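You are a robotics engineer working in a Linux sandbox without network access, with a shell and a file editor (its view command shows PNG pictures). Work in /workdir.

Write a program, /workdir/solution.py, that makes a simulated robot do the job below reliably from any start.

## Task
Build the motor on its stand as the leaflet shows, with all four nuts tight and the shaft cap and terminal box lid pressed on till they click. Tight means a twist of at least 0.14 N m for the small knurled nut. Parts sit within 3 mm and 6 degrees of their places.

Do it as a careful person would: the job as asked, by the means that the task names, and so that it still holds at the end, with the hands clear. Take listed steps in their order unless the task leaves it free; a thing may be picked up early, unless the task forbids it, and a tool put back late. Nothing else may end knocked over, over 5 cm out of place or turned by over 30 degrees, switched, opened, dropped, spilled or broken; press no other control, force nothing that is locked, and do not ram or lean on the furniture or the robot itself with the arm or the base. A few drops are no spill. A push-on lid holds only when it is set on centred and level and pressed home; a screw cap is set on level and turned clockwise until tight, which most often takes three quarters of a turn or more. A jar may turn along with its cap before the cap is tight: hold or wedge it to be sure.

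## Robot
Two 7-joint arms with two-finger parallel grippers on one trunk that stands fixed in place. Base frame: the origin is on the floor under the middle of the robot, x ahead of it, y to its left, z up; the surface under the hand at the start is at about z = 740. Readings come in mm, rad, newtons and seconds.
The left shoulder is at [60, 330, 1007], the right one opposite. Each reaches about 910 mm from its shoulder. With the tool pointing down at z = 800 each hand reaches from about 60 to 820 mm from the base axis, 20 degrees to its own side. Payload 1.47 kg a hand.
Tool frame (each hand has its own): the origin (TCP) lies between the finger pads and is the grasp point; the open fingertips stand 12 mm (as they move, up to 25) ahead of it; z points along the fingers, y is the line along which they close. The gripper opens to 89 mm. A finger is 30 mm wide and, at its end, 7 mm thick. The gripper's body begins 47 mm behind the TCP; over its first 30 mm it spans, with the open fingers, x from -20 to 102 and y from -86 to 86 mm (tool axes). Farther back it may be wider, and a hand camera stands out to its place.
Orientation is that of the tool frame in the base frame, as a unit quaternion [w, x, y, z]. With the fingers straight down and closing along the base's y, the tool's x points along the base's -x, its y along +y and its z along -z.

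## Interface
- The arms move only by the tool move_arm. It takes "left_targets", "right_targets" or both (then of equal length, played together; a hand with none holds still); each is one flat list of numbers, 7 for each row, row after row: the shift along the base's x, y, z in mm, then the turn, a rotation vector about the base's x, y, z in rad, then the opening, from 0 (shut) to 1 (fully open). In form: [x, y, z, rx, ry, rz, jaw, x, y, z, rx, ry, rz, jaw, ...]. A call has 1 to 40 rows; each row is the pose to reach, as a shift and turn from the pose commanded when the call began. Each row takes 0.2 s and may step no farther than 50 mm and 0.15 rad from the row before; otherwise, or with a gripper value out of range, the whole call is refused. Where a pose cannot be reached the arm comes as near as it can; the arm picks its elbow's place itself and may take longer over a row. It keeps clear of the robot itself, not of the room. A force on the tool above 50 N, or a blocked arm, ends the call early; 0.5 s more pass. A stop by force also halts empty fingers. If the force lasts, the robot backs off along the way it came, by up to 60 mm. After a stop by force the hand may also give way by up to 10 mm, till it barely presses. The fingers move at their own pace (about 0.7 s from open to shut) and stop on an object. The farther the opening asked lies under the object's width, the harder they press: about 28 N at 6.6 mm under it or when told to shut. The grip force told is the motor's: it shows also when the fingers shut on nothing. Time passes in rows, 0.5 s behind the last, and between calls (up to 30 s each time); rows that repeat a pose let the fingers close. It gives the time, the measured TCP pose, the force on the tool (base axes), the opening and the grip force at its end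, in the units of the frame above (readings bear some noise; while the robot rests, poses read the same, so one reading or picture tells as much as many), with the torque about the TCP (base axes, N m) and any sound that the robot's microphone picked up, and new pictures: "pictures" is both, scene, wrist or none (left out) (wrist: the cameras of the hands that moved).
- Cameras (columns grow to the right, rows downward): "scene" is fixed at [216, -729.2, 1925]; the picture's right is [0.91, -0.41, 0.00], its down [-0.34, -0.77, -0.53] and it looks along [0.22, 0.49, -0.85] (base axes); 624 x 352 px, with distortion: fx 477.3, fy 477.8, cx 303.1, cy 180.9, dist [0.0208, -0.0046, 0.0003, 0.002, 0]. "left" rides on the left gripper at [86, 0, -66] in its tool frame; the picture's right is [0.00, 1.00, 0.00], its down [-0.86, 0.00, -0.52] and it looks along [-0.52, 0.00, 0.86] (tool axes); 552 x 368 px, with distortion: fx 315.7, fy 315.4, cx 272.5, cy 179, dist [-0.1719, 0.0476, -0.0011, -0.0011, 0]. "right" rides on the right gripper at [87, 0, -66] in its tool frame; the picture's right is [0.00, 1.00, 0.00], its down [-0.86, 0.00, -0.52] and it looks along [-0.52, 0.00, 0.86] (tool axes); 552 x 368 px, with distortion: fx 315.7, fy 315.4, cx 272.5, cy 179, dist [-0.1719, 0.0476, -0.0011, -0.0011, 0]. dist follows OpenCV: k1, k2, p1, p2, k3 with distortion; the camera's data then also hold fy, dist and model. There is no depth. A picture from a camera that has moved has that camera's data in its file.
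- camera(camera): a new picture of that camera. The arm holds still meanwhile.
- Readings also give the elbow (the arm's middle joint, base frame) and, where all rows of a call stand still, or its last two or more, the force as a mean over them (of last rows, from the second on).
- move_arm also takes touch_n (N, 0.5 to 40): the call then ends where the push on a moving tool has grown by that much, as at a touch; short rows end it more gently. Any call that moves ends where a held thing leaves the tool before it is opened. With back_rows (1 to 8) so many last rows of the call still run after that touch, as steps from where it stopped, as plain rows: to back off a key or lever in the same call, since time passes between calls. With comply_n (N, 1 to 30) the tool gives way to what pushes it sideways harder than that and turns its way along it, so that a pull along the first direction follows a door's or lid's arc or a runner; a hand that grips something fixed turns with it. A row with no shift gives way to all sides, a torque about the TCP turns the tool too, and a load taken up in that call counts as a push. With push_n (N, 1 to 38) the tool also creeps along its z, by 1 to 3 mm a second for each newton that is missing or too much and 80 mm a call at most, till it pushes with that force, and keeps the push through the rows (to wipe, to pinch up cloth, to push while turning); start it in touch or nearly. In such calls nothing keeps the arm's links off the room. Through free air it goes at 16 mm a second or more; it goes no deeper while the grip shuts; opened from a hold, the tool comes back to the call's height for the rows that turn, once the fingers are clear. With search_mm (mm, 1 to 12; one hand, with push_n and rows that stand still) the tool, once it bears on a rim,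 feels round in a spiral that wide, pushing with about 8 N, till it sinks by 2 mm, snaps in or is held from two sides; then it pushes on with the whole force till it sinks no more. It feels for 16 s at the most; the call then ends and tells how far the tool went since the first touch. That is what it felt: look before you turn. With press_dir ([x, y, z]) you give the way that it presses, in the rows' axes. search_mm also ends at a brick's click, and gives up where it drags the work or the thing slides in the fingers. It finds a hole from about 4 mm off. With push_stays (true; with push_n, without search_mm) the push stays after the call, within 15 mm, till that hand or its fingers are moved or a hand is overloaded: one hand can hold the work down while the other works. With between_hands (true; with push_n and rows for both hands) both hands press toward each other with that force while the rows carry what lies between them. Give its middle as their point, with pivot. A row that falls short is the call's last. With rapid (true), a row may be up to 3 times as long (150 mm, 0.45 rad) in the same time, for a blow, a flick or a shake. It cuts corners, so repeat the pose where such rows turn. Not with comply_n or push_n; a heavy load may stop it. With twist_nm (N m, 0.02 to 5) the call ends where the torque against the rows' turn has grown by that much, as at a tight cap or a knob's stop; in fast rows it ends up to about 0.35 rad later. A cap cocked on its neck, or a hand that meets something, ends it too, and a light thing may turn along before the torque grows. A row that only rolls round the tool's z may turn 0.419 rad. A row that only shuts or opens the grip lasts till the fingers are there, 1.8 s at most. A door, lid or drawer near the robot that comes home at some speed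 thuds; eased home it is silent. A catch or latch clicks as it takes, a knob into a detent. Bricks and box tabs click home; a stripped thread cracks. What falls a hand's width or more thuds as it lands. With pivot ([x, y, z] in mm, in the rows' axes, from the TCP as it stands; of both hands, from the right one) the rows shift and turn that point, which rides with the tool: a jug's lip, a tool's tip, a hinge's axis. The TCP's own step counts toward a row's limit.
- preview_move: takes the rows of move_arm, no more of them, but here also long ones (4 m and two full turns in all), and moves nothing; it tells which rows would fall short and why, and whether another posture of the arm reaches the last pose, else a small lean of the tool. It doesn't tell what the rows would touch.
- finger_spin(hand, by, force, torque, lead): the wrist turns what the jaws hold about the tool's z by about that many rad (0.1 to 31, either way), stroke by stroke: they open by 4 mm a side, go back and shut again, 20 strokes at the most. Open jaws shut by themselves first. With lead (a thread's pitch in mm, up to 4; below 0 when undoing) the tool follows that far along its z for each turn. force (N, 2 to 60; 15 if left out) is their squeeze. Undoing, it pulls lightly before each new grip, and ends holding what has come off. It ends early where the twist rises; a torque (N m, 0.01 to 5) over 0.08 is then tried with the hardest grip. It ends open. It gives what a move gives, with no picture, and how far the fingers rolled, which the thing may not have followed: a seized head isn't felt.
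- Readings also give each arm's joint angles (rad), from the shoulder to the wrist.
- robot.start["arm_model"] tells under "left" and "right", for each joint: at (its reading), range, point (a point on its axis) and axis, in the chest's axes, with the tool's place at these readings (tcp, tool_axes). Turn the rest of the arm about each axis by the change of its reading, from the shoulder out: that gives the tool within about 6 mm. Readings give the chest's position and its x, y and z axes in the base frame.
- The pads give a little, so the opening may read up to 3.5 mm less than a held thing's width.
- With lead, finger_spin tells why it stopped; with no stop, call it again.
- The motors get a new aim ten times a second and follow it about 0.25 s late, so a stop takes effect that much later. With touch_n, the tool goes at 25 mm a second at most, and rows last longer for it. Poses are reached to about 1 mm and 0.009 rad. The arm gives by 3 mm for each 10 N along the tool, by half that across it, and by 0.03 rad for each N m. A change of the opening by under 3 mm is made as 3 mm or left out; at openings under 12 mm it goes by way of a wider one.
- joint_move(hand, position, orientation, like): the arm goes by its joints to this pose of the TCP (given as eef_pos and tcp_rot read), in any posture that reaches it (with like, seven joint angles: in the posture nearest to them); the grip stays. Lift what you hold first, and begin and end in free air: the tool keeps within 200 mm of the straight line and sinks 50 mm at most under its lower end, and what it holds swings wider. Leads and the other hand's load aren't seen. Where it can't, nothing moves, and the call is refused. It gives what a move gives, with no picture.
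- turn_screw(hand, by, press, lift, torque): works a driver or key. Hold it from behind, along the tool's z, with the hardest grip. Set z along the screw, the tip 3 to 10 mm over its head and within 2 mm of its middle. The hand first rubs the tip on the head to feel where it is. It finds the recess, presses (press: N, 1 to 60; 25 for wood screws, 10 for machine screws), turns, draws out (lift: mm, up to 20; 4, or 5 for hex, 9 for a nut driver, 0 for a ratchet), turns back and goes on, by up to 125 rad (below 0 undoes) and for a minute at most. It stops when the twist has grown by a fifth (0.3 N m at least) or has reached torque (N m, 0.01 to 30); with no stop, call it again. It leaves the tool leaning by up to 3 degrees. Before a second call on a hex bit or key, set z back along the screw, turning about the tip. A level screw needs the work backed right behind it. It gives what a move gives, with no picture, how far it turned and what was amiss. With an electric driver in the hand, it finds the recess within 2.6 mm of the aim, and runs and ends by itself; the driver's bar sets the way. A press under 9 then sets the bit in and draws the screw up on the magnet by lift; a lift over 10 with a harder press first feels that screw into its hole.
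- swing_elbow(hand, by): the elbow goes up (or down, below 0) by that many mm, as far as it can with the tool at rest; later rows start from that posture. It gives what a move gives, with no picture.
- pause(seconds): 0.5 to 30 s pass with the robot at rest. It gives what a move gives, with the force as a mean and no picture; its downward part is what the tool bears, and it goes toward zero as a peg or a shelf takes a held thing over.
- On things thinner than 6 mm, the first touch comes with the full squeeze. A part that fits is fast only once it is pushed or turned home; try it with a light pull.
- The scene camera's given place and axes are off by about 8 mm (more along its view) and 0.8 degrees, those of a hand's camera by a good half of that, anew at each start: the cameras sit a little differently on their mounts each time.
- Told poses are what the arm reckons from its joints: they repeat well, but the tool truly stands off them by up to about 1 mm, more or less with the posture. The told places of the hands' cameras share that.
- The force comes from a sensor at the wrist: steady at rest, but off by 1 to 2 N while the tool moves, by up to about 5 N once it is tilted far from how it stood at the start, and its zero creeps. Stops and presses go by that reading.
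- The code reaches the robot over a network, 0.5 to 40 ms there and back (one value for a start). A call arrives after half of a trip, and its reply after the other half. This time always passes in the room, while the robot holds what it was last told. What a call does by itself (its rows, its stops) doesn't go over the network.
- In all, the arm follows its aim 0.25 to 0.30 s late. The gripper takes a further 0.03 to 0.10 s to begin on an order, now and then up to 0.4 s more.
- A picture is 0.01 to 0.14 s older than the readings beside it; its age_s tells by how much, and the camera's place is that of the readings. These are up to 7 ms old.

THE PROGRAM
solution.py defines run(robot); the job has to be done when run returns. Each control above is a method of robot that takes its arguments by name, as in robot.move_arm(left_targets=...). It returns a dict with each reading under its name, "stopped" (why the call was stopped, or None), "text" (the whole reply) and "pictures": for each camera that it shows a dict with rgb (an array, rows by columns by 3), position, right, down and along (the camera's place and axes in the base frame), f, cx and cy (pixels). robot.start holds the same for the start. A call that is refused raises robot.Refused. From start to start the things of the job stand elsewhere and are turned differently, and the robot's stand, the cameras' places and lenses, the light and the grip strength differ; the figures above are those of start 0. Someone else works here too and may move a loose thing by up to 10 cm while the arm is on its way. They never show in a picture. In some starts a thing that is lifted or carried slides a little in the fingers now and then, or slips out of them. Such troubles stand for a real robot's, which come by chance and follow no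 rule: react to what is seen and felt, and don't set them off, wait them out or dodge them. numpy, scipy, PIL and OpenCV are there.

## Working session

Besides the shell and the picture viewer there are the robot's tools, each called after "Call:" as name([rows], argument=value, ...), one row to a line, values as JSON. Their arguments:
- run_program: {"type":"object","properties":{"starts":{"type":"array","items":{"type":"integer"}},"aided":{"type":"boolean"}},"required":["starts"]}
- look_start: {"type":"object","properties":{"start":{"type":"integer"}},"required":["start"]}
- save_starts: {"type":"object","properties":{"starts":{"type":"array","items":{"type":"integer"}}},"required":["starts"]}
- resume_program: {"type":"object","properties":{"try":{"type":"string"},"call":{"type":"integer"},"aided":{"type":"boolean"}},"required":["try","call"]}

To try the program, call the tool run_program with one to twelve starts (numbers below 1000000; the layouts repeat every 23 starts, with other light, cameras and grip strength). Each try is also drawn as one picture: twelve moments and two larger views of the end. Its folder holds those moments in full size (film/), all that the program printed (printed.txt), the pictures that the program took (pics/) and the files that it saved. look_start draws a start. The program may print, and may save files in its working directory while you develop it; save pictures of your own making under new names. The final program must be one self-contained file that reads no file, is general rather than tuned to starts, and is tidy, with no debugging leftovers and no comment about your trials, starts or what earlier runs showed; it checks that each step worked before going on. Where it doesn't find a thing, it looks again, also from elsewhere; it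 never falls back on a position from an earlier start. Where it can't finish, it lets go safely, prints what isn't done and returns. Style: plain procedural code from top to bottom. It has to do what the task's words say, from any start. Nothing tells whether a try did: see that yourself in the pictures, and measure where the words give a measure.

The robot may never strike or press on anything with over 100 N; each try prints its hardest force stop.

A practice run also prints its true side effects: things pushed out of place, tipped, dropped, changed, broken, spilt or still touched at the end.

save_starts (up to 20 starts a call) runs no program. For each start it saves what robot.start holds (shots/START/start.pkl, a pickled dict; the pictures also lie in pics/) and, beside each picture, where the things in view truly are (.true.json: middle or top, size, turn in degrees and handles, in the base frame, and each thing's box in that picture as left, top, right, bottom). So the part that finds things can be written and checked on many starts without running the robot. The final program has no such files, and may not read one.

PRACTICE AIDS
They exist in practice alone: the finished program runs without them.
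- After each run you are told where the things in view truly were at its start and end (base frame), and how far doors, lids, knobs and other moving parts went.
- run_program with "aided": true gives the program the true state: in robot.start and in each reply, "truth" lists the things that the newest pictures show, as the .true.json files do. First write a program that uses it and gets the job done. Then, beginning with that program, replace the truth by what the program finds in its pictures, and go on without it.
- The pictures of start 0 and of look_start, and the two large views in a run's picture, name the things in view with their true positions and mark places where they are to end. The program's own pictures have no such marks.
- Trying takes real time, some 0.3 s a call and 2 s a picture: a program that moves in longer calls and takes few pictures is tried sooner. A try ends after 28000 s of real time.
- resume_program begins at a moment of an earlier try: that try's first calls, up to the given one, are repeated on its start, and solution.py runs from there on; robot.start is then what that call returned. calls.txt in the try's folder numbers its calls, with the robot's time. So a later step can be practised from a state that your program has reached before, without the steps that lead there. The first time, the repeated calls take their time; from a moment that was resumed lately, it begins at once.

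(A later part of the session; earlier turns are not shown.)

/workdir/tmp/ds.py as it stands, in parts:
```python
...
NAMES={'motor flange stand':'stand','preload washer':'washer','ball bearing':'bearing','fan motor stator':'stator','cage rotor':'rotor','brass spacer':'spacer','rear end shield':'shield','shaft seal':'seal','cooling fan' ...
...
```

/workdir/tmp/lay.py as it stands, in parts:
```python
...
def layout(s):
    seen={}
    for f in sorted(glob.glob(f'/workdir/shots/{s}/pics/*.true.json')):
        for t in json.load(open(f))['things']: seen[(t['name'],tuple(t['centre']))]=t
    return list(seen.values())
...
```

```bash
cd /workdir; cat tmp/ds.py tmp/det.py tmp/cal.py tmp/lay.py; ls runs runs/013_start10 runs/014_start23 shots | head -120; cat runs/013_start10/printed.txt | cut -c1-260 | tail -70
```

```text
import pickle,glob,json,sys,numpy as np,cv2,time
sys.path.insert(0,'/workdir/tmp')
def lib(files):
    g={};exec(''.join(open(f).read() for f in files),g);return g
NAMES={'motor flange stand':'stand','preload washer':'washer','ball bearing':'bearing','fan motor stator':'stator','cage rotor':'rotor','brass spacer':'spacer','rear end shield':'shield','shaft seal':'seal','cooling fan':'fan','run capacitor':'capacitor','small knurled nut':'nut','terminal box lid':'lid','shaft cap':'cap','washer rest':'washer rest','rotor holder':'rotor holder','short stepped mandrel':'mandrel','leaflet':'leaflet'}
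def load(g,run):
    L=pickle.load(open(run+'/log.pkl','rb'));H=g['hands'];V=[];T={}
    for n in('left','right'): H[n]=dict(offset=np.zeros(3),told=np.zeros(3),gap=88.8,mount=(np.zeros(3),np.eye(3)))
    for e in L:
        for t in e['truth'] or []: T[(t['name'],tuple(t['centre']))]=t
        if e['name']=='scene': continue
        H[e['name']]['gap']=e['gap'];v=g['make_view'](e['pic'],e['name']);v['tag']=e['tag'];V.append(v)
    return V,[dict(t,kind=NAMES.get(t['name'],t['name'])) for t in T.values()]
RUNS=sorted(glob.glob('/workdir/runs/014_start*'))
from ds import *
np.set_printoptions(suppress=True,precision=2,linewidth=170)
g=lib(sorted(glob.glob('/workdir/src/[0-5]*.py')));globals().update({k:v for k,v in g.items() if not k.startswith('__')})
M=pickle.load(open('/workdir/tmp/mounts.pkl','rb'))
for r in RUNS:
    V,T=load(g,r);S=M[r]['S'];t0=time.time();txt=''
    for v in V:
        if v['tag']=='first': q,P=find_stand([v]);txt+=f" stand {q:.2f} {np.linalg.norm((P[0]-S[0])[:2]):.0f} {wrap(heading(P[1][:,0])-heading(S[1][:,0])):.0f}"
    for n in SIDE: hands[n]['mount']=M[r][n]
    t1=time.time();F=find_parts(V,LOOKS,S[0]-(30,0,0),(350,560));print(r[-2:],txt,round(t1-t0,1),round(time.time()-t1,1));txt=''
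    for k,L in F.items():
        tr=[t for t in T if t['kind']==k];n={'nut':4,'bearing':2}.get(k,1)
        d=[min([np.linalg.norm((p-t['centre'])[:2]) for t in tr] or [-1]) for s,p in L]
        txt+=f" {k[:5]} "+','.join(f"{s*100:.0f}"+('' if 0<=e<3.5 else '?' if e<0 else f'({e:.0f})') for (s,p),e in zip(L[:n],d))+'|'+(f"{L[n][0]*100:.0f}" if len(L)>n else '')
    print('  ',txt)
from ds import *
np.set_printoptions(suppress=True,precision=2,linewidth=170)
g=lib(sorted(glob.glob('/workdir/src/[0-4]*.py')));globals().update({k:v for k,v in g.items() if not k.startswith('__')})
out={}
rng=np.random.default_rng(0)
for r in RUNS:
    V,T=load(g,r);t=[t for t in T if t['kind']=='stand'][0];S0=upright(*t['centre'][:2],740,t['yaw']);S0=(S0[0]-2.1*S0[1][:,0],S0[1]);out[r]={}
    for n in('right','left'):
        t0=time.time();S=(S0[0]+np.r_[rng.normal(0,6,2),0],rz(rng.normal(0,2))@S0[1])
        S,q=calibrate(n,[v for v in V if v['name']==n and v['tag'] in('first','stand')],S,10);m=hands[n]['mount']
        print(r[-2:],n,'err',(S[0]-S0[0])[:2],round(wrap(heading(S[1][:,0])-t['yaw']),2),'q',round(q,2),m[0],np.degrees(turn_vector(m[1])),round(time.time()-t0,1));out[r][n]=m;out[r]['S']=S
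pickle.dump(out,open('/workdir/tmp/mounts.pkl','wb'))
import json,glob,numpy as np
def layout(s):
    seen={}
    for f in sorted(glob.glob(f'/workdir/shots/{s}/pics/*.true.json')):
        for t in json.load(open(f))['things']: seen[(t['name'],tuple(t['centre']))]=t
    return list(seen.values())
if __name__=='__main__':
  for s in range(23):
    T=layout(s);S=[t for t in T if 'stand' in t['name']][0];c=np.array(S['centre'][:2]);a=np.radians(S['yaw'])
    R=np.array([[np.cos(a),-np.sin(a)],[np.sin(a),np.cos(a)]])
    P=np.array([t['centre'][:2] for t in T if t['name'].split()[-1] in('washer','bearing','stator','rotor','spacer','shield','seal','fan','capacitor','nut','cap','lid')])
    pts=c+np.array([(32,32),(-32,-32),(32,-32),(-32,32),(-69,0),(78,0)])@R.T
    dl=np.linalg.norm(pts-(60,330),axis=1);dr=np.linalg.norm(pts-(60,-330),axis=1)
    far=np.minimum(np.linalg.norm(P-(60,330),axis=1),np.linalg.norm(P-(60,-330),axis=1))
    print(s,c,int(S['yaw']),len(P),'dx',(P[:,0]-c[0]).min(),(P[:,0]-c[0]).max(),'dy',(P[:,1]-c[1]).min(),(P[:,1]-c[1]).max(),'axis L/R',int(np.linalg.norm(c-(60,330))),int(np.linalg.norm(c-(60,-330))),'best',np.minimum(dl,dr).astype(int),'far',np.sort(far)[-3:].astype(int))
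runs:
002_start1
004_start10
005_start10
006_start10
007_start10
008_start10
009_start10
010_start10
011_start10
012_start0
012_start3
012_start5
012_start7
013_start10
014_start23
014_start24
014_start25
014_start26
014_start27
014_start28
014_start29
014_start30
014_start31
014_start32
014_start33
014_start34

runs/013_start10:
calls.txt
ck_cap.pkl
ck_fan.pkl
ck_lid.pkl
ck_nuts.pkl
ck_seal.pkl
dbg
film
film.png
pics
printed.txt
solution.py

runs/014_start23:
calls.txt
film
film.png
log.pkl
log.txt
pics
printed.txt
solution.py

shots:
0
1
10
11
12
13
14
15
16
17
18
19
2
20
21
22
23
24
3
4
46
5
6
7
8
9
[243] rest: p [507.37  20.7  883.88] tipz 118.9 yaw -140 gap 20.0 grip 16.2 F [3.6 1.9 0.1] T [0.04, 0.05, -0.01] stop  
[244] slow -1.6: p [507.17  20.5  883.88] tipz 118.9 yaw -142 gap 20.0 grip 27.8 F [ 0.3 -0.1  0.1] T [0.06, 0.09, -0.09] stop stopped in row 3 (righ 
[245] rest: p [507.17  20.5  883.88] tipz 118.9 yaw -142 gap 20.0 grip 27.4 F [ 0.5 -0.3  0. ] T [0.06, 0.11, -0.05] stop  
[246] slow -0.2: p [507.17  20.5  883.88] tipz 118.9 yaw -142 gap 20.0 grip 27.9 F [ 0.4  0.  -0.2] T [0.08, 0.1, -0.09] stop stopped in row 2 (righ 
[247] rest: p [507.17  20.5  883.88] tipz 118.9 yaw -142 gap 20.0 grip 27.7 F [ 0.6 -0.1 -0.1] T [0.04, 0.1, -0.04] stop  
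[248] spin t 721.5: p [507.27  20.6  883.98] tipz 119.4 yaw -152 gap 31.2 grip 0.1 F [0.5 0.  0.2] T [0.01, 0.07, -0.01] stop the twist at the wrist fingers rolled: 0.017 | strokes: 2 | stopped: the twist at the wrist rose to the torque asked for
   truth nut in stand frame [-31.24  32.77 118.01] z [108. 129.] tilt 0 yaw 118.0
   truth nut in stand frame [-31.23 -31.23 118.01] z [108. 129.] tilt 0 yaw 14.0
   truth nut in stand frame [ 32.76  32.78 118.01] z [108. 129.] tilt 0 yaw 159.0
   truth nut in stand frame [ 32.77 -31.22 118.01] z [108. 129.] tilt 0 yaw -30.0
   truth stand in stand frame [ 2.77  0.78 58.01] z [  0. 117.] tilt 0 yaw 0.0
wall 1798390698.3559723
CHECKPOINT nuts 250
seal at [ 414.56 -262.42  740.  ] was [ 414. -262.  740.] q 0.82
[254] down: p [ 414.75 -262.67  766.28] tipz 1.5 yaw -30 gap 28.4 grip 0.0 F [ 0.7 -0.2  0.3] T [0.03, 0.11, 0.0] stop  
[255] grip: p [ 414.75 -262.77  767.38] tipz 2.4 yaw -30 gap 18.3 grip 4.3 F [ 0.3 -0.1  2. ] T [0.07, 0.08, -0.01] stop  
seal held [-0.48  0.17 27.69] was [ 0.32  0.15 27.38] lean 0.35 q 0.65 stand [476.92 -11.67 739.99] -90.42 0.4
  residual [0.26 0.74 0.13]
[259] lower part z 118.7: p [477.22 -11.04 886.41] tipz 121.4 yaw -91 gap 20.9 grip 14.5 F [ 1.2 -0.2  0.6] T [-0.01, 0.11, 0.0] stop stopped in row 16 (rig 
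[260] open: p [477.12 -10.94 886.41] tipz 121.6 yaw -91 gap 26.7 grip 0.1 F [ 0.7 -0.1  0.1] T [0.01, 0.12, 0.0] stop  
   truth seal in stand frame [  0.33   1.08 123.01] z [119. 127.] tilt 0 yaw 100.4
CHECKPOINT seal 262
fan at [ 588.24 -203.63  740.  ] was [ 587. -203.  740.] q 0.57
[266] down: p [ 587.79 -203.53  781.33] tipz 16.6 yaw -30 gap 29.5 grip 0.1 F [0.5 0.  0.3] T [0.02, 0.07, 0.0] stop  
[267] grip: p [ 587.89 -203.53  781.43] tipz 16.5 yaw -30 gap 21.6 grip 27.8 F [0.8 0.1 0.7] T [0.01, 0.08, 0.0] stop  
fan held [ 0.29 -0.04 40.51] was [-0.41  0.19 41.43] lean 0.31 q 0.74 stand [476.95 -11.45 739.99] -90.4 0.39
  residual [ 0.09  0.3  -0.1 ]
[271] lower part z 131.0: p [477.78 -11.23 911.5 ] tipz 146.5 yaw -91 gap 21.6 grip 27.9 F [ 1.  -0.5  0.7] T [0.02, 0.14, 0.0] stop stopped in row 15 (rig 
[272] open: p [476.98 -11.83 911.5 ] tipz 146.7 yaw -91 gap 27.6 grip 0.1 F [ 0.7 -0.2  0.2] T [0.04, 0.11, -0.01] stop  
   truth fan in stand frame [ -0.46   1.05 142.01] z [129. 155.] tilt 1 yaw -78.6
CHECKPOINT fan 274
cap at [ 559.87 -420.83  740.  ] was [ 559. -420.  740.] q 0.78
[278] down: p [ 559.71 -421.06  767.76] tipz 2.9 yaw -30 gap 25.6 grip 0.0 F [ 0.5 -0.4  0.3] T [0.06, 0.07, -0.01] stop  
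[279] grip: p [ 559.71 -421.06  767.66] tipz 2.7 yaw -30 gap 17.6 grip 27.5 F [ 0.8 -0.2  0.4] T [0.04, 0.12, 0.0] stop  
cap held [-0.63 -0.01 27.51] was [-0.07  0.35 27.66] lean 0.65 q 0.79 stand [477.16 -11.79 739.99] -90.31 0.44
  residual [ 1.14 -0.14 -0.11]
[283] lower part z 155.8: p [478.72 -11.1  923.29] tipz 158.3 yaw -91 gap 17.6 grip 28.2 F [ 0.3 -1.   1. ] T [0.04, 0.11, 0.0] stop stopped in row 9 (righ 
[284] lower part z 154.7: p [478.52 -11.2  922.19] tipz 157.2 yaw -91 gap 17.6 grip 27.9 F [ 0.7 -0.9  0.4] T [0.07, 0.11, 0.01] stop stopped in row 4 (righ heard: snap
[285] lower part z 154.2: p [478.62 -11.   921.69] tipz 156.7 yaw -91 gap 17.6 grip 27.9 F [ 0.2 -0.4 -0.4] T [0.04, 0.15, 0.0] stop stopped in row 4 (righ 
[286] lower part z 153.2: p [479.02 -10.7  920.69] tipz 155.7 yaw -91 gap 17.2 grip 27.8 F [-6.6 -7.2 20.9] T [-0.04, 0.34, 0.04] stop  
er_force: 27.8
right_joint angles: [0.37, 0.232, 0.302, 1.904, -0.08, 1.007, -0.85]
right_elbow: [161.9, -274.0, 1281.0]
right joints allow a turn about the tool's z of: [4.014, -2.269]
chest position: [-0.5, -0.4, 1007.1]
chest axes: [[1.0, 0.0, 0.0005], [0.0, 1.0, 0.0002], [-0.0005, -0.0002, 1.0]] ['stopped', 'text', 'time_s', 'chest position', 'chest axes', 'truth', 'pictures']
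[287] open: p [479.72 -10.6  920.59] tipz 155.7 yaw -91 gap 23.7 grip 0.0 F [ 0.6 -0.1  0.2] T [0.02, 0.08, 0.0] stop  
   truth cap in stand frame [  0.2    0.84 162.01] z [155. 170.] tilt 0 yaw -16.7
CHECKPOINT cap 289
lid at [602.63 -61.8  740.  ] was [602. -62. 740.] q 0.72
[293] down: p [603.33 -62.04 770.81] tipz 8.6 yaw -76 gap 52.8 grip 0.1 F [ 0.7 -0.2  0. ] T [0.04, 0.11, -0.02] stop  
[294] grip: p [603.23 -61.94 771.11] tipz 7.9 yaw -76 gap 46.1 grip 27.8 F [ 0.2 -0.3  2.4] T [-0.01, 0.12, -0.01] stop  
lid held [-0.08 -0.27 30.75] was [ 0.2  -0.56 31.11] lean 0.81 q 0.49 stand [477.68 -11.47 739.99] -90.14 0.12
  residual [-0.06  0.34 -1.11]
[298] lower part z 74.1: p [478.39 -89.65 844.84] tipz 81.7 yaw -90 gap 46.1 grip 27.4 F [ 0.4 -1.5 -0.7] T [0.46, 0.08, 0.01] stop stopped in row 9 (righ heard: snap
[299] lower part z 73.6: p [477.99 -89.85 844.34] tipz 81.2 yaw -90 gap 46.1 grip 28.3 F [ 0.  -1.6 -0.3] T [0.32, 0.12, 0.02] stop stopped in row 3 (righ 
[300] lower part z 73.4: p [477.89 -89.95 844.14] tipz 81.0 yaw -90 gap 46.1 grip 27.4 F [ 0.1 -0.3  0.3] T [0.13, 0.12, 0.0] stop stopped in row 4 (righ 
[301] lower part z 73.3: p [477.89 -89.65 844.04] tipz 80.9 yaw -90 gap 46.1 grip 27.8 F [ 0.3 -1.   0.9] T [0.1, 0.19, -0.01] stop stopped in row 4 (righ 
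[302] open: p [477.89 -89.65 843.94] tipz 81.6 yaw -90 gap 51.9 grip 0.1 F [ 0.9 -0.2  0.2] T [0.04, 0.15, -0.01] stop  
   truth lid in stand frame [78.53  0.51 78.01] z [70. 86.] tilt 0 yaw 0.1
CHECKPOINT lid 304
capacitor at [663.46 280.82 740.  ] was [661. 280. 740.] q 0.94
[309] down: p [663.47 280.2  799.19] tipz 35.1 yaw 30 gap 38.4 grip 0.1 F [-0.9  0.   0. ] T [0.0, -0.15, 0.0] stop  
[310] grip: p [663.47 280.2  799.19] tipz 34.5 yaw 30 gap 29.5 grip 28.1 F [-0.5  0.1  0.4] T [-0.02, -0.12, 0.01] stop  
capacitor held [ 1.08  0.02 57.63] was [ 0.04  0.63 59.19] lean 0.35 q 0.81 stand [478.11 -11.19 739.99] -90.33 0.18
  residual [-0.02 -0.1   0.45]
[314] lower part z 49.4: p [478.62  58.24 847.07] tipz 82.4 yaw 89 gap 29.5 grip 27.7 F [-0.9  0.3  1.6] T [-0.05, -0.08, 0.01] stop stopped in row 13 (lef 
[315] open: p [478.92  59.34 846.97] tipz 82.7 yaw 89 gap 35.6 grip 0.1 F [-0.9  0.2 -0.2] T [-0.03, -0.16, 0.0] stop  
   truth capacitor in stand frame [-69.18  -1.51  79.01] z [ 48. 111.] tilt 0 yaw 38.3
wall 1798390954.3976014
```

View /workdir/start0/pics/000_scene.png

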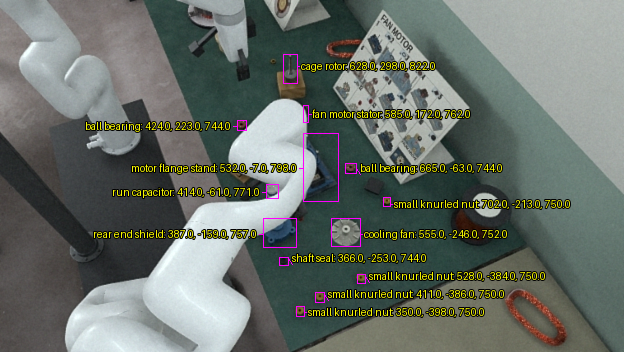

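```bash
cd /workdir; ls -t tmp | head -80; ls runs/004_start10/pics runs/005_start10/pics runs/002_start1/pics | head -80; python3 tmp/lay.py
```

```text
det.py
a.png
col.py
mounts.pkl
cal.py
ds.py
lay.py
zoom.py
b.png
mk.sh
x7.pkl
t5.py
t4.py
t3.py
x6.pkl
t2.py
edge.py
t1.py
c6
base.py
ba.py
c5
sheet.py
util.py
m2.png
m1.png
m0.png
mont.py
runs/002_start1/pics:
000_left.json
000_left.png
000_right.json
000_right.png
000_scene.json
000_scene.png

runs/004_start10/pics:
000_left.json
000_left.png
000_right.json
000_right.png
000_scene.json
000_scene.png
002_right.json
002_right.png
003_right.json
003_right.png
005_right.json
005_right.png
006_right.json
006_right.png
007_right.json
007_right.png
008_right.json
008_right.png
010_right.json
010_right.png
011_scene.json
011_scene.png

runs/005_start10/pics:
000_left.json
000_left.png
000_right.json
000_right.png
000_scene.json
000_scene.png
002_right.json
002_right.png
003_right.json
003_right.png
005_right.json
005_right.png
006_right.json
006_right.png
007_right.json
007_right.png
009_right.json
009_right.png
010_right.json
010_right.png
011_right.json
011_right.png
012_right.json
012_right.png
014_right.json
014_right.png
015_right.json
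015_right.png
019_right.json
019_right.png
020_right.json
020_right.png
024_right.json
024_right.png
025_right.json
025_right.png
029_right.json
029_right.png
030_right.json
030_right.png
034_right.json
034_right.png
035_right.json
035_right.png
039_right.json
039_right.png
041_right.json
0 [532.  -7.] -86 15 dx -182.0 170.0 dy -391.0 447.0 axis L/R 579 571 best [584 534 528 586 538 536] far [571 652 661]
1 [604.  60.] -177 15 dx -218.0 179.0 dy -376.0 448.0 axis L/R 607 669 best [596 621 563 651 668 540] far [664 715 723]
2 [577.  16.] -91 15 dx -198.0 148.0 dy -412.0 356.0 axis L/R 604 622 best [631 561 577 617 573 581] far [654 666 707]
3 [716. 106.] 5 15 dx -291.0 69.0 dy -293.0 386.0 axis L/R 693 787 best [710 678 735 651 630 765] far [642 668 733]
4 [580.  18.] -96 15 dx -206.0 110.0 dy -401.0 439.0 axis L/R 606 625 best [631 564 580 623 580 578] far [590 616 686]
5 [514.  19.] 160 15 dx -130.0 221.0 dy -355.0 457.0 axis L/R 550 572 best [528 574 511 564 612 475] far [647 664 677]
6 [491.  55.] 89 15 dx -112.0 243.0 dy -360.0 421.0 axis L/R 511 577 best [467 555 523 502 533 475] far [596 635 706]
7 [630. -12.] -90 15 dx -169.0 180.0 dy -352.0 284.0 axis L/R 664 652 best [666 620 609 677 632 618] far [687 747 767]
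8 [582.  52.] -8 15 dx -128.0 222.0 dy -379.0 313.0 axis L/R 591 646 best [611 573 632 550 527 665] far [709 747 771]
9 [428.   2.] -87 15 dx -201.0 175.0 dy -387.0 305.0 axis L/R 492 495 best [502 447 450 495 447 450] far [528 543 546]
10 [479. -13.] -91 15 dx -168.0 182.0 dy -407.0 355.0 axis L/R 541 525 best [532 496 480 548 501 481] far [542 603 630]
11 [466. 128.] -100 15 dx -136.0 236.0 dy -354.0 379.0 axis L/R 453 612 best [493 414 433 476 438 481] far [611 650 660]
12 [700. 110.] 0 15 dx -219.0 91.0 dy -319.0 317.0 axis L/R 676 776 best [697 658 717 636 611 750] far [735 739 752]
13 [555.  -3.] -97 15 dx -222.0 149.0 dy -453.0 435.0 axis L/R 596 593 best [598 553 548 612 568 545] far [584 643 677]
14 [516. -54.] -101 15 dx -235.0 134.0 dy -402.0 409.0 axis L/R 596 533 best [537 532 487 578 565 484] far [501 556 619]
15 [587.  52.] -100 15 dx -140.0 186.0 dy -375.0 340.0 axis L/R 595 650 best [636 555 576 617 578 597] far [674 710 753]
16 [607.  41.] 29 15 dx -208.0 212.0 dy -385.0 281.0 axis L/R 618 660 best [610 626 663 574 583 664] far [609 726 762]
17 [631. -29.] -91 15 dx -208.0 206.0 dy -336.0 317.0 axis L/R 674 645 best [659 630 602 686 641 611] far [671 765 777]
18 [590.  59.] 166 15 dx -215.0 76.0 dy -380.0 367.0 axis L/R 595 657 best [572 620 557 634 662 519] far [537 585 621]
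19 [633. -11.] -89 15 dx -206.0 133.0 dy -325.0 374.0 axis L/R 666 655 best [670 622 612 678 633 622] far [589 618 767]
20 [479.  -8.] 37 15 dx -154.0 241.0 dy -424.0 360.0 axis L/R 538 528 best [516 497 561 497 459 562] far [625 646 696]
21 [504.  80.] -180 15 dx -174.0 188.0 dy -410.0 388.0 axis L/R 509 604 best [499 523 466 553 570 443] far [619 640 699]
22 [569. -71.] -91 15 dx -211.0 151.0 dy -406.0 335.0 axis L/R 647 571 best [585 559 528 614 606 538] far [638 669 705]
```

```bash
cd /workdir; python3 - <<'E'
import cv2,glob
ims=[cv2.imread(f) for f in sorted(glob.glob('runs/004_start10/pics/00[2-8]_right.png'))]
import numpy as np
rows=[np.hstack([cv2.resize(i[::-1,::-1],None,fx=1,fy=1) for i in ims[k:k+3]]) for k in (0,3)]
cv2.imwrite('tmp/a.png',np.vstack(rows))
E
```

```text
(no output)
```

View /workdir/tmp/a.png

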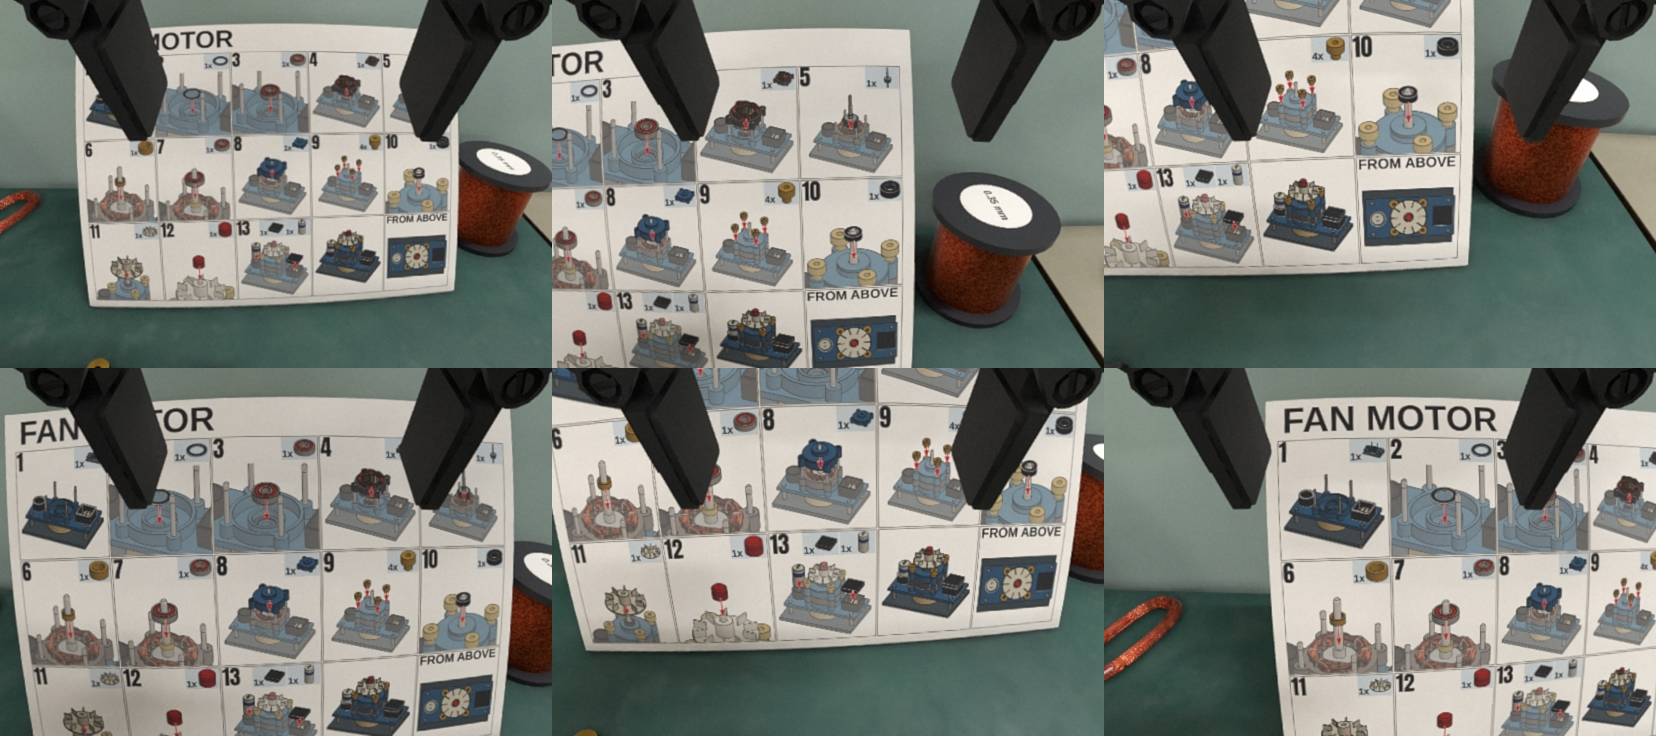

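```bash
cd /workdir; df -h . | tail -1; free -g | head -2; cat > tmp/need.py <<'E'
from lay import *
from ds import NAMES
def st(side,p,z):
    d=np.hypot(p[0]-60,p[1]-330*side);return np.hypot(d-76,z+740+247-1007)
PZ=dict(washer=70,bearing=60,stator=80,rotor=210,spacer=60,shield=80,nut=70,seal=60,fan=70,cap=60,lid=60,capacitor=110)
HZ=dict(washer=110,bearing=205,stator=160,rotor=260,spacer=205,shield=230,nut=170,seal=205,fan=220,cap=205,lid=130,capacitor=160)
for s in range(23):
    T=layout(s);S=[t for t in T if 'stand' in t['name']][0];c=np.array(S['centre'][:2]);a=np.radians(S['yaw'])
    R=np.array([[np.cos(a),-np.sin(a)],[np.sin(a),np.cos(a)]]);txt=''
    for t in T:
        k=NAMES.get(t['name'])
        if k not in PZ: continue
        g=c+R@dict(lid=(78,0),capacitor=(-69,0)).get(k,(0,0))
        pk={sd:st(sd,t['centre'],PZ[k]) for sd in(1,-1)};pl={sd:st(sd,g,HZ[k]) for sd in(1,-1)}
        if not any(pk[sd]<638 and pl[sd]<638 for sd in(1,-1)): txt+=f" {k}[pick {pk[1]:.0f}/{pk[-1]:.0f} put {pl[1]:.0f}/{pl[-1]:.0f}]"
    print(s,txt)
print()
for s in range(23):
    T=layout(s);txt=''
    P=[t for t in T if NAMES.get(t['name']) in PZ]
    for o in T:
        if NAMES.get(o['name']) in PZ or any(w in o['name'] for w in('rest','holder','stand')): continue
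        d=sorted((np.linalg.norm(np.subtract(t['centre'],o['centre'])[:2]),NAMES[t['name']]) for t in P)[0]
        if d[0]<150: txt+=f" {o['name'].split()[-1]}-{d[1]} {d[0]:.0f}"
    print(s,txt)
print([t for t in layout(0) if NAMES.get(t['name']) not in PZ])
E
cd tmp; python3 need.py; grep -n "spin" ../runs/010_start10/printed.txt | cut -c1-330
```

```text
/dev/vda        252G  2.0G   80G   3% /
               total        used        free      shared  buff/cache   available
Mem:               3           0           3           0           0           3
0 
1  bearing[pick 648/910 put 563/622] fan[pick 785/642 put 568/626]
2 
3  bearing[pick 406/571 put 644/735] rotor[pick 684/998 put 662/751] spacer[pick 400/798 put 644/735] bearing[pick 509/919 put 644/735] shield[pick 486/518 put 652/742] seal[pick 443/395 put 644/735] fan[pick 718/595 put 649/739] nut[pick 646/478 put 635/727] cap[pick 523/435 put 644/735]
4 
5 
6 
7  spacer[pick 692/826 put 617/606] fan[pick 929/673 put 622/610]
8  rotor[pick 639/910 put 569/619] shield[pick 714/698 put 557/608] cap[pick 874/673 put 548/600]
9 
10 
11 
12  rotor[pick 687/985 put 647/741] shield[pick 673/458 put 636/731] seal[pick 650/553 put 629/725] fan[pick 741/679 put 633/729] nut[pick 665/670 put 619/717]
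13 
14 
15  nut[pick 752/679 put 541/594]
16  rotor[pick 677/920 put 593/632] shield[pick 886/689 put 582/621]
17  rotor[pick 548/801 put 645/618] bearing[pick 691/836 put 626/599] shield[pick 947/704 put 634/607]
18 
19  capacitor[pick 721/698 put 575/631]
20 
21 
22 

0 
1 
2 
3 
4 
5 
6 
7 
8 
9 
10 
11 
12 
13 
14 
15 
16 
17 
18 
19 
20 
21 
22 
[{'name': 'motor flange stand', 'centre': [532.0, -7.0, 798.0], 'size': [204.0, 130.0, 117.0], 'yaw': -86.0, 'tilt': 0, 'foot_top_z': [740.0, 857.0], 'box': [303, 133, 338, 201]}]
1:[124] spin: p [446.44  22.04 887.18] tipz 122.6 yaw -190 gap 30.8 F [ 0.1 -0.3 -0.1] T [0.04, 0.03, 0.0] stop the twist at the wrist fingers rolled: 1.868 | strokes: 3 | stopped: the twist at the wrist rose to the torque asked for
5:[126] spin: p [449.82  21.09 887.29] tipz 122.7 yaw -187 gap 31.6 F [ 0.4 -0.4  0.1] T [0.05, 0.07, -0.01] stop the twist at the wrist fingers rolled: 2.758 | strokes: 5 | stopped: the twist at the wrist rose to the torque asked for
8:[128] spin: p [448.56  21.1  887.44] tipz 122.9 yaw -249 gap 31.6 F [ 0.3 -0.2  0. ] T [0.03, 0.06, 0.0] stop  fingers rolled: 3.002 | strokes: 5
```

```bash
cd /workdir; for r in 007 008 009 010 011; do echo == $r; grep -hE "pick\(|hover\(|lower\(" runs/${r}_start10/solution.py | grep -v "^def" | cut -c1-220; grep -E "lower|truth|held" runs/${r}_start10/printed.txt | cut -c1-175 | head -40; done
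```

```text
== 007
    pick(L,'washer',28.5,-1.5,189);hover(L,(0,0),75,179);lower(L,52);release(L,up=40);checkpoint('washer')
    pick(L,'bearing',30,4.5,60);hover(L,(0,0),72,89);lower(L,45);release(L,up=40);checkpoint('bearing')
    pick(L,'stator',82,15,8);hover(L,(0,0),125,89,spread=(1.5,.5,1.5,0,2,2));lower(L,48,touch=8);release(L,up=70);state['placed'].append(('stator',upright(0,0,52)));checkpoint('stator')
    pick(L,'rotor',8,115,60);hover(L,(0,0),103,89);lower(L,10,touch=8);release(L,up=60);checkpoint('rotor')
washer held [ 0.23 -0.22 23.02] was [ 0.33 -0.69 23.3 ] lean 0.89 q 0.9 stand [480.03 -11.01 739.99] -90.8 0.74
[28] lower part z 59.8: p [480.26 -11.94 822.83] tipz 58.1 yaw 179 gap 29.3 F [0.1 0.1 0.8] T [0.02, 0.01, 0.0] stop stopped in row 6 (left hand): the force on the tool change
   truth washer in stand frame [ 1.01 -1.02 49.01] z [48. 50.] tilt 0 yaw -1.2
bearing held [ 0.23 -0.23 29.16] was [-0.55 -0.45 28.7 ] lean 0.94 q 0.79 stand [480.44 -11.18 739.99] -90.89 0.73
[40] lower part z 53.7: p [480.41 -10.9  822.88] tipz 58.2 yaw 89 gap 29.3 F [-0.1  0.2  0.4] T [-0.03, -0.02, -0.01] stop stopped in row 7 (left hand): the force on the tool 
   truth bearing in stand frame [-0.15 -1.44 54.01] z [50. 59.] tilt 0 yaw -15.1
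stator held [ 0.9   0.37 44.24] was [ 0.5  -0.1  44.68] lean 0.17 q 0.09 stand [480.29 -11.26 739.99] -90.94 0.75
[52] lower part z 48.1: p [480.89  -9.42 832.3 ] tipz 68.0 yaw 89 gap 0.0 F [-0.2 -0.1  0.3] T [0.0, -0.02, 0.0] stop None 
rotor held [ -2.82  -0.2  140.  ] was [ -0.37  -0.25 139.45] lean 1.5 q 0.6 stand [480.23 -11.34 739.99] -90.85 0.84
[65] lower part z 58.1: p [480.66 -14.69 938.05] tipz 173.3 yaw 89 gap 7.6 F [-0.1  0.5 -2.9] T [-0.08, -0.02, 0.01] stop stopped in row 14 (left hand): the force on the tool 
   truth rotor in stand frame [-0.32 -1.23 90.01] z [ 17. 163.] tilt 0 yaw 15.9
== 008
        th['pose']=upright(*T['centre'][:2],T['foot_top_z'][0],T['yaw']);print('moved',T);return pick(name,kind,width,tipz,yaw,index,spare,squeeze)
    pick(L,'stator',82,15,8);hover(L,(0,0),125,89,spread=(1.5,.5,1.5,0,2,2));lower(L,48,touch=8);release(L,up=70);state['placed'].append(('stator',upright(0,0,52)));checkpoint('stator')
    pick(L,'rotor',8,115,60);hover(L,(0,0),103,89,spread=(1,.5,.1,0,0,0));lower(L,10,touch=8);release(L,up=60);state['rotor_z']=17;state['placed'].append(('rotor',upright(0,0,17)));checkpoint('rotor')
    pick(L,'spacer',17,1.5,60);hover(L,(0,0),178,89,fitshaft=True);lower(L,110,touch=4);release(L,up=70);checkpoint('spacer')
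    pick(L,'bearing',30,2,60,1);hover(L,(0,0),178,89,fitshaft=True);lower(L,104,touch=4);release(L,up=70);checkpoint('bearing2')
    pick(Rr,'shield',38.5,27,-30);hover(Rr,(0,0),172,-91,spread=(1.5,.5,1.5,0,2,2));lower(Rr,78,touch=8);release(Rr,up=70);state['placed'].append(('shield',upright(0,0,84)));checkpoint('shield')
    pick(Rr,'nut',20.6,13,-30,1);hover(Rr,STUDS[1],130,-46);lower(Rr,100,touch=4);checkpoint('nut_on')
stator held [-0.14 -0.71 73.92] was [ 0.08 -0.69 74.68] lean 0.53 q 0.1 stand [480.2  -11.19 739.99] -90.88 0.82
[56] lower part z 48.9: p [480.16 -10.79 862.8 ] tipz 98.5 yaw 89 gap 0.0 F [-0.4 -0.2  0.5] T [0.03, -0.05, 0.01] stop  
rotor held [ -0.01   0.01 139.66] was [  0.13   0.19 139.66] lean 0.34 q 0.52 stand [480.46 -11.46 739.99] -90.86 0.82
[69] lower part z 18.1: p [480.89 -11.65 897.72] tipz 133.0 yaw 89 gap 7.6 F [-0.1  0.5 -2.3] T [-0.02, 0.0, 0.0] stop stopped in row 24 (lef 
   truth rotor in stand frame [-0.44 -1.46 90.01] z [ 17. 163.] tilt 0 yaw 10.9
spacer held [-0.   -0.7  26.19] was [ 0.27 -0.62 26.83] lean 0.72 q 0.61 stand [480.24 -11.17 739.99] -90.89 0.85
[81] lower part z 109.6: p [480.26 -11.57 875.76] tipz 110.8 yaw 89 gap 15.5 F [-0.2  0.4  0.1] T [0.0, -0.04, 0.0] stop  
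   truth spacer in stand frame [ -0.15  -1.24 101.01] z [ 97. 105.] tilt 0 yaw 61.9
bearing held [-0.32 -0.36 26.55] was [-0.06 -0.52 26.73] lean 0.38 q 0.75 stand [480.2  -11.35 739.99] -90.86 0.84
[93] lower part z 106.0: p [480.31 -12.27 872.56] tipz 107.8 yaw 89 gap 28.8 F [-0.2  0.8  0.6] T [-0.02, -0.05, 0.0] stop stopped in row 19 (lef 
   truth bearing in stand frame [-0.34 -1.2  54.01] z [50. 59.] tilt 0 yaw -16.1
   truth bearing in stand frame [  0.66  -1.19 110.01] z [105. 114.] tilt 0 yaw 74.9
shield held [-0.59 -0.22 51.06] was [-0.33 -0.08 51.35] lean 0.55 q 0.56 stand [478.44 -10.53 739.99] -90.88 0.7
[106] lower part z 83.3: p [479.11  -9.78 874.4 ] tipz 110.4 yaw -91 gap 38.8 F [-0.2 -0.4  0.3] T [0.0, -0.01, 0.01] stop stopped in row 24 (rig 
   truth shield in stand frame [  0.46   0.56 100.01] z [ 82. 117.] tilt 0 yaw 0.9
nut held [-0.71  0.03 37.19] was [-0.49  0.4  37.79] lean 0.83 q 0.71 stand [479.11 -11.22 739.99] -91.11 0.71
[118] lower part z 115.4: p [447.23  21.83 892.57] tipz 127.6 yaw -46 gap 20.0 F [ 0.2 -0.1  0.8] T [0.01, 0.02, 0.0] stop stopped in row 6 (righ 
== 009
        th['pose']=upright(*T['centre'][:2],T['foot_top_z'][0],T['yaw']);print('moved',T);return pick(name,kind,width,tipz,yaw,index,spare,squeeze)
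    pick(L,'stator',82,15,96);hover(L,(0,0),125,89,spread=(1.5,.5,1.5,0,2,2));lower(L,48,touch=8);release(L,up=70);state['placed'].append(('stator',upright(0,0,52)));checkpoint('stator')
    pick(L,'rotor',8,115,60);hover(L,(0,0),103,89,spread=(1,.5,.1,0,0,0));lower(L,10,touch=8);release(L,up=60);state['rotor_z']=17;state['placed'].append(('rotor',upright(0,0,17)));checkpoint('rotor')
    pick(L,'spacer',17,1.5,60);hover(L,(0,0),178,89,fitshaft=True);lower(L,110,touch=4);release(L,up=70);checkpoint('spacer')
    pick(L,'bearing',30,2,60,1);hover(L,(0,0),178,89,fitshaft=True);lower(L,104,touch=4);release(L,up=70);checkpoint('bearing2')
    pick(Rr,'shield',38.5,27,-30);hover(Rr,(0,0),172,-91,spread=(1.5,.5,1.5,0,2,2));lower(Rr,78,touch=8);release(Rr,up=70);state['placed'].append(('shield',upright(0,0,84)));checkpoint('shield')
    pick(Rr,'nut',20.6,13,-30,1);hover(Rr,STUDS[1],130,-46);lower(Rr,100,touch=4);checkpoint('nut_on')
stator held [ 0.07 -0.06 28.89] was [ 0.07 -0.62 29.78] lean 0.38 q 0.55 stand [480.17 -11.27 739.99] -90.96 0.77
[56] lower part z 52.2: p [480.81 -11.21 821.13] tipz 66.4 yaw 89 gap 82.0 F [-0.8  0.3 -5. ] T [0.01, -0.09, 0.04] stop stopped in row 19 (lef 
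   truth stator in stand frame [-0.27 -0.18 74.01] z [52. 96.] tilt 0 yaw -0.0
rotor held [ -2.54   0.15 140.03] was [ -0.55   0.   140.04] lean 0.49 q 0.38 stand [480.32 -11.56 739.99] -90.88 0.76
[69] lower part z 42.4: p [480.53 -13.85 922.45] tipz 157.7 yaw 89 gap 7.6 F [ 0.2  0.3 -2.1] T [-0.03, -0.11, 0.0] stop stopped in row 18 (lef 
   truth rotor in stand frame [-0.54 -1.33 90.01] z [ 17. 163.] tilt 0 yaw 14.9
spacer held [-0.06 -0.49 25.78] was [ 0.4  -0.14 26.51] lean 0.92 q 0.74 stand [480.08 -11.89 739.99] -90.91 0.79
[81] lower part z 109.5: p [480.54 -11.25 875.29] tipz 110.3 yaw 89 gap 15.5 F [0.3 0.5 0.3] T [-0.04, 0.02, 0.01] stop  
   truth spacer in stand frame [ -0.87  -1.1  101.01] z [ 97. 105.] tilt 0 yaw 68.9
bearing held [-1.26 -0.07 27.23] was [-0.36 -0.37 27.02] lean 0.61 q 0.79 stand [480.02 -11.5  739.99] -90.88 0.77
[93] lower part z 104.8: p [480.47 -11.61 872.  ] tipz 107.3 yaw 89 gap 28.8 F [-0.4  0.5  0.6] T [-0.02, -0.01, 0.0] stop stopped in row 19 (lef 
   truth bearing in stand frame [ -0.48  -1.03 110.01] z [105. 114.] tilt 0 yaw 73.9
shield held [-0.07 -0.28 51.81] was [ 0.14  0.58 51.66] lean 0.48 q 0.59 stand [478.74 -10.62 739.99] -90.89 0.55
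[106] lower part z 84.1: p [479.33 -11.03 875.9 ] tipz 111.9 yaw -91 gap 38.8 F [ 0.  -0.6  0.3] T [0.09, 0.03, 0.02] stop stopped in row 24 (rig 
   truth shield in stand frame [  0.37   0.27 101.01] z [ 84. 119.] tilt 0 yaw -0.1
nut held [ 0.55 -0.34 38.78] was [-0.2  -0.62 38.01] lean 0.64 q 0.69 stand [478.98 -11.22 739.99] -91.12 0.75
[118] lower part z 115.6: p [448.04  21.04 894.38] tipz 129.4 yaw -46 gap 20.0 F [0.  0.1 1. ] T [0.0, 0.08, 0.01] stop stopped in row 6 (righ 
strokes: 5 ['stopped', 'text', 'time_s', 'right_eef_pos', 'right_tcp_rot', 'right_force', 'right_mean force', 'right_ft_torque', 'right_finger_gap', 'right_gripper_force', 'ri
   truth nut in stand frame [-31.59 -32.6  123.01] z [112. 133.] tilt 0 yaw 77.1
 ['stopped', 'text', 'time_s', 'right_eef_pos', 'right_tcp_rot', 'right_force', 'right_mean force', 'right_ft_torque', 'right_finger_gap', 'right_gripper_force', 'right_joint 
   truth nut in stand frame [-31.59 -32.6  121.01] z [110. 131.] tilt 0 yaw 110.1
 ['stopped', 'text', 'time_s', 'right_eef_pos', 'right_tcp_rot', 'right_force', 'right_mean force', 'right_ft_torque', 'right_finger_gap', 'right_gripper_force', 'right_joint 
   truth nut in stand frame [-31.59 -32.6  119.01] z [108. 129.] tilt 0 yaw 142.1
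== 010
        th['pose']=upright(*T['centre'][:2],T['foot_top_z'][0],T['yaw']);print('moved',T);return pick(name,kind,width,tipz,yaw,index,spare,squeeze)
   truth nut in stand frame [-31.59 -32.6  118.01] z [108. 129.] tilt 0 yaw 21.1
   truth nut in stand frame [-31.59 -32.6  118.01] z [108. 129.] tilt 0 yaw 16.1
   truth nut in stand frame [-31.59 -32.6  118.01] z [108. 129.] tilt 0 yaw 14.1
== 011
        th['pose']=upright(*T['centre'][:2],T['foot_top_z'][0],T['yaw']);print('moved',T);return pick(name,kind,width,tipz,yaw,index,spare,squeeze)
        pick(Rr,'nut',20.6,13,-30,idx);hover(Rr,STUDS[stud],130,yaw);lower(Rr,100,touch=4);screw(Rr)
    pick(Rr,'seal',20.7,1.5,-30,squeeze=1.5);hover(Rr,(0,0),178,-91,fitshaft=True);lower(Rr,117,touch=5)
    pick(Rr,'fan',21.8,16,-30);hover(Rr,(0,0),178,-91);lower(Rr,120,touch=5)
    pick(Rr,'cap',18,3,-30,squeeze=1.5);hover(Rr,(0,0),178,-91);lower(Rr,145,touch=5)
nut held [ 0.95 -0.01 37.44] was [ 0.73  0.1  38.06] lean 0.7 q 0.63 stand [477.54 -11.29 739.99] -90.06 0.58
[140] lower part z 114.6: p [510.24 -44.12 892.02] tipz 127.0 yaw -46 gap 20.9 grip 28.0 F [ 0.6 -0.3  0.7] T [-0.01, 0.04, 0.0] stop stopped in row 6 (righ 
   truth nut in stand frame [-31.26 -32.57 118.01] z [108. 129.] tilt 0 yaw 14.1
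   truth nut in stand frame [ 32.67  32.49 118.01] z [108. 129.] tilt 0 yaw 106.1
nut held [ 0.04 -0.22 37.53] was [ 0.06 -0.07 37.94] lean 0.83 q 0.66 stand [477.02 -11.37 739.99] -90.21 0.5
[154] lower part z 114.5: p [444.96 -43.74 892.04] tipz 127.0 yaw -136 gap 20.0 grip 27.6 F [1.1 0.  0.4] T [0.01, 0.14, 0.0] stop stopped in row 6 (righ 
   truth nut in stand frame [-31.25 -32.14 118.01] z [108. 129.] tilt 0 yaw 14.2
   truth nut in stand frame [ 32.51  32.09 118.01] z [108. 129.] tilt 0 yaw 106.2
   truth nut in stand frame [ 32.75 -31.9  118.01] z [108. 129.] tilt 0 yaw 178.2
nut held [-0.76 -0.52 37.5 ] was [-0.32 -0.83 38.25] lean 1.33 q 0.63 stand [476.11 -11.25 739.99] -90.3 0.72
[168] lower part z 114.4: p [509.38  20.84 891.93] tipz 126.9 yaw -136 gap 20.0 grip 28.1 F [ 0.3 -0.8 -3.4] T [0.01, 0.15, -0.01] stop stopped in row 5 (righ 
   truth nut in stand frame [-24.35  18.76 118.01] z [104. 132.] tilt 90 yaw 225.3
   truth nut in stand frame [-31.09 -31.27 118.01] z [108. 129.] tilt 0 yaw 14.3
   truth nut in stand frame [ 32.58  33.06 118.01] z [108. 129.] tilt 0 yaw 106.3
seal held [-0.86  0.25 26.95] was [-0.36  0.25 26.82] lean 0.43 q 0.56 stand [475.92 -11.99 739.99] -90.83 0.53
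[180] lower part z 123.9: p [477.95 -10.93 890.82] tipz 125.8 yaw -91 gap 20.9 grip 3.6 F [ 0.7 -0.6  0.4] T [-0.01, 0.11, -0.01] stop stopped in row 15 (rig 
   truth seal in stand frame [ -1.02   2.06 128.01] z [122. 134.] tilt 9 yaw 98.8
fan held [ 0.01  0.01 39.79] was [-0.56  0.39 41.18] lean 0.52 q 0.73 stand [475.85 -11.95 739.99] -90.82 0.47
[192] lower part z 131.0: p [477.39 -11.74 910.83] tipz 145.9 yaw -91 gap 21.6 grip 27.7 F [ 1.  -0.4  0.7] T [0.08, 0.09, -0.01] stop stopped in row 15 (rig 
   truth fan in stand frame [  0.02   2.15 142.01] z [129. 154.] tilt 0 yaw -78.2
cap held [-0.35 -0.24 27.66] was [-0.22 -0.26 27.35] lean 0.66 q 0.78 stand [475.77 -11.68 739.99] -91.13 0.46
[204] lower part z 155.5: p [476.43 -11.31 923.14] tipz 158.1 yaw -91 gap 17.6 grip 27.6 F [ 1.  -0.8  1.1] T [0.09, 0.12, -0.02] stop stopped in row 9 (righ 
```

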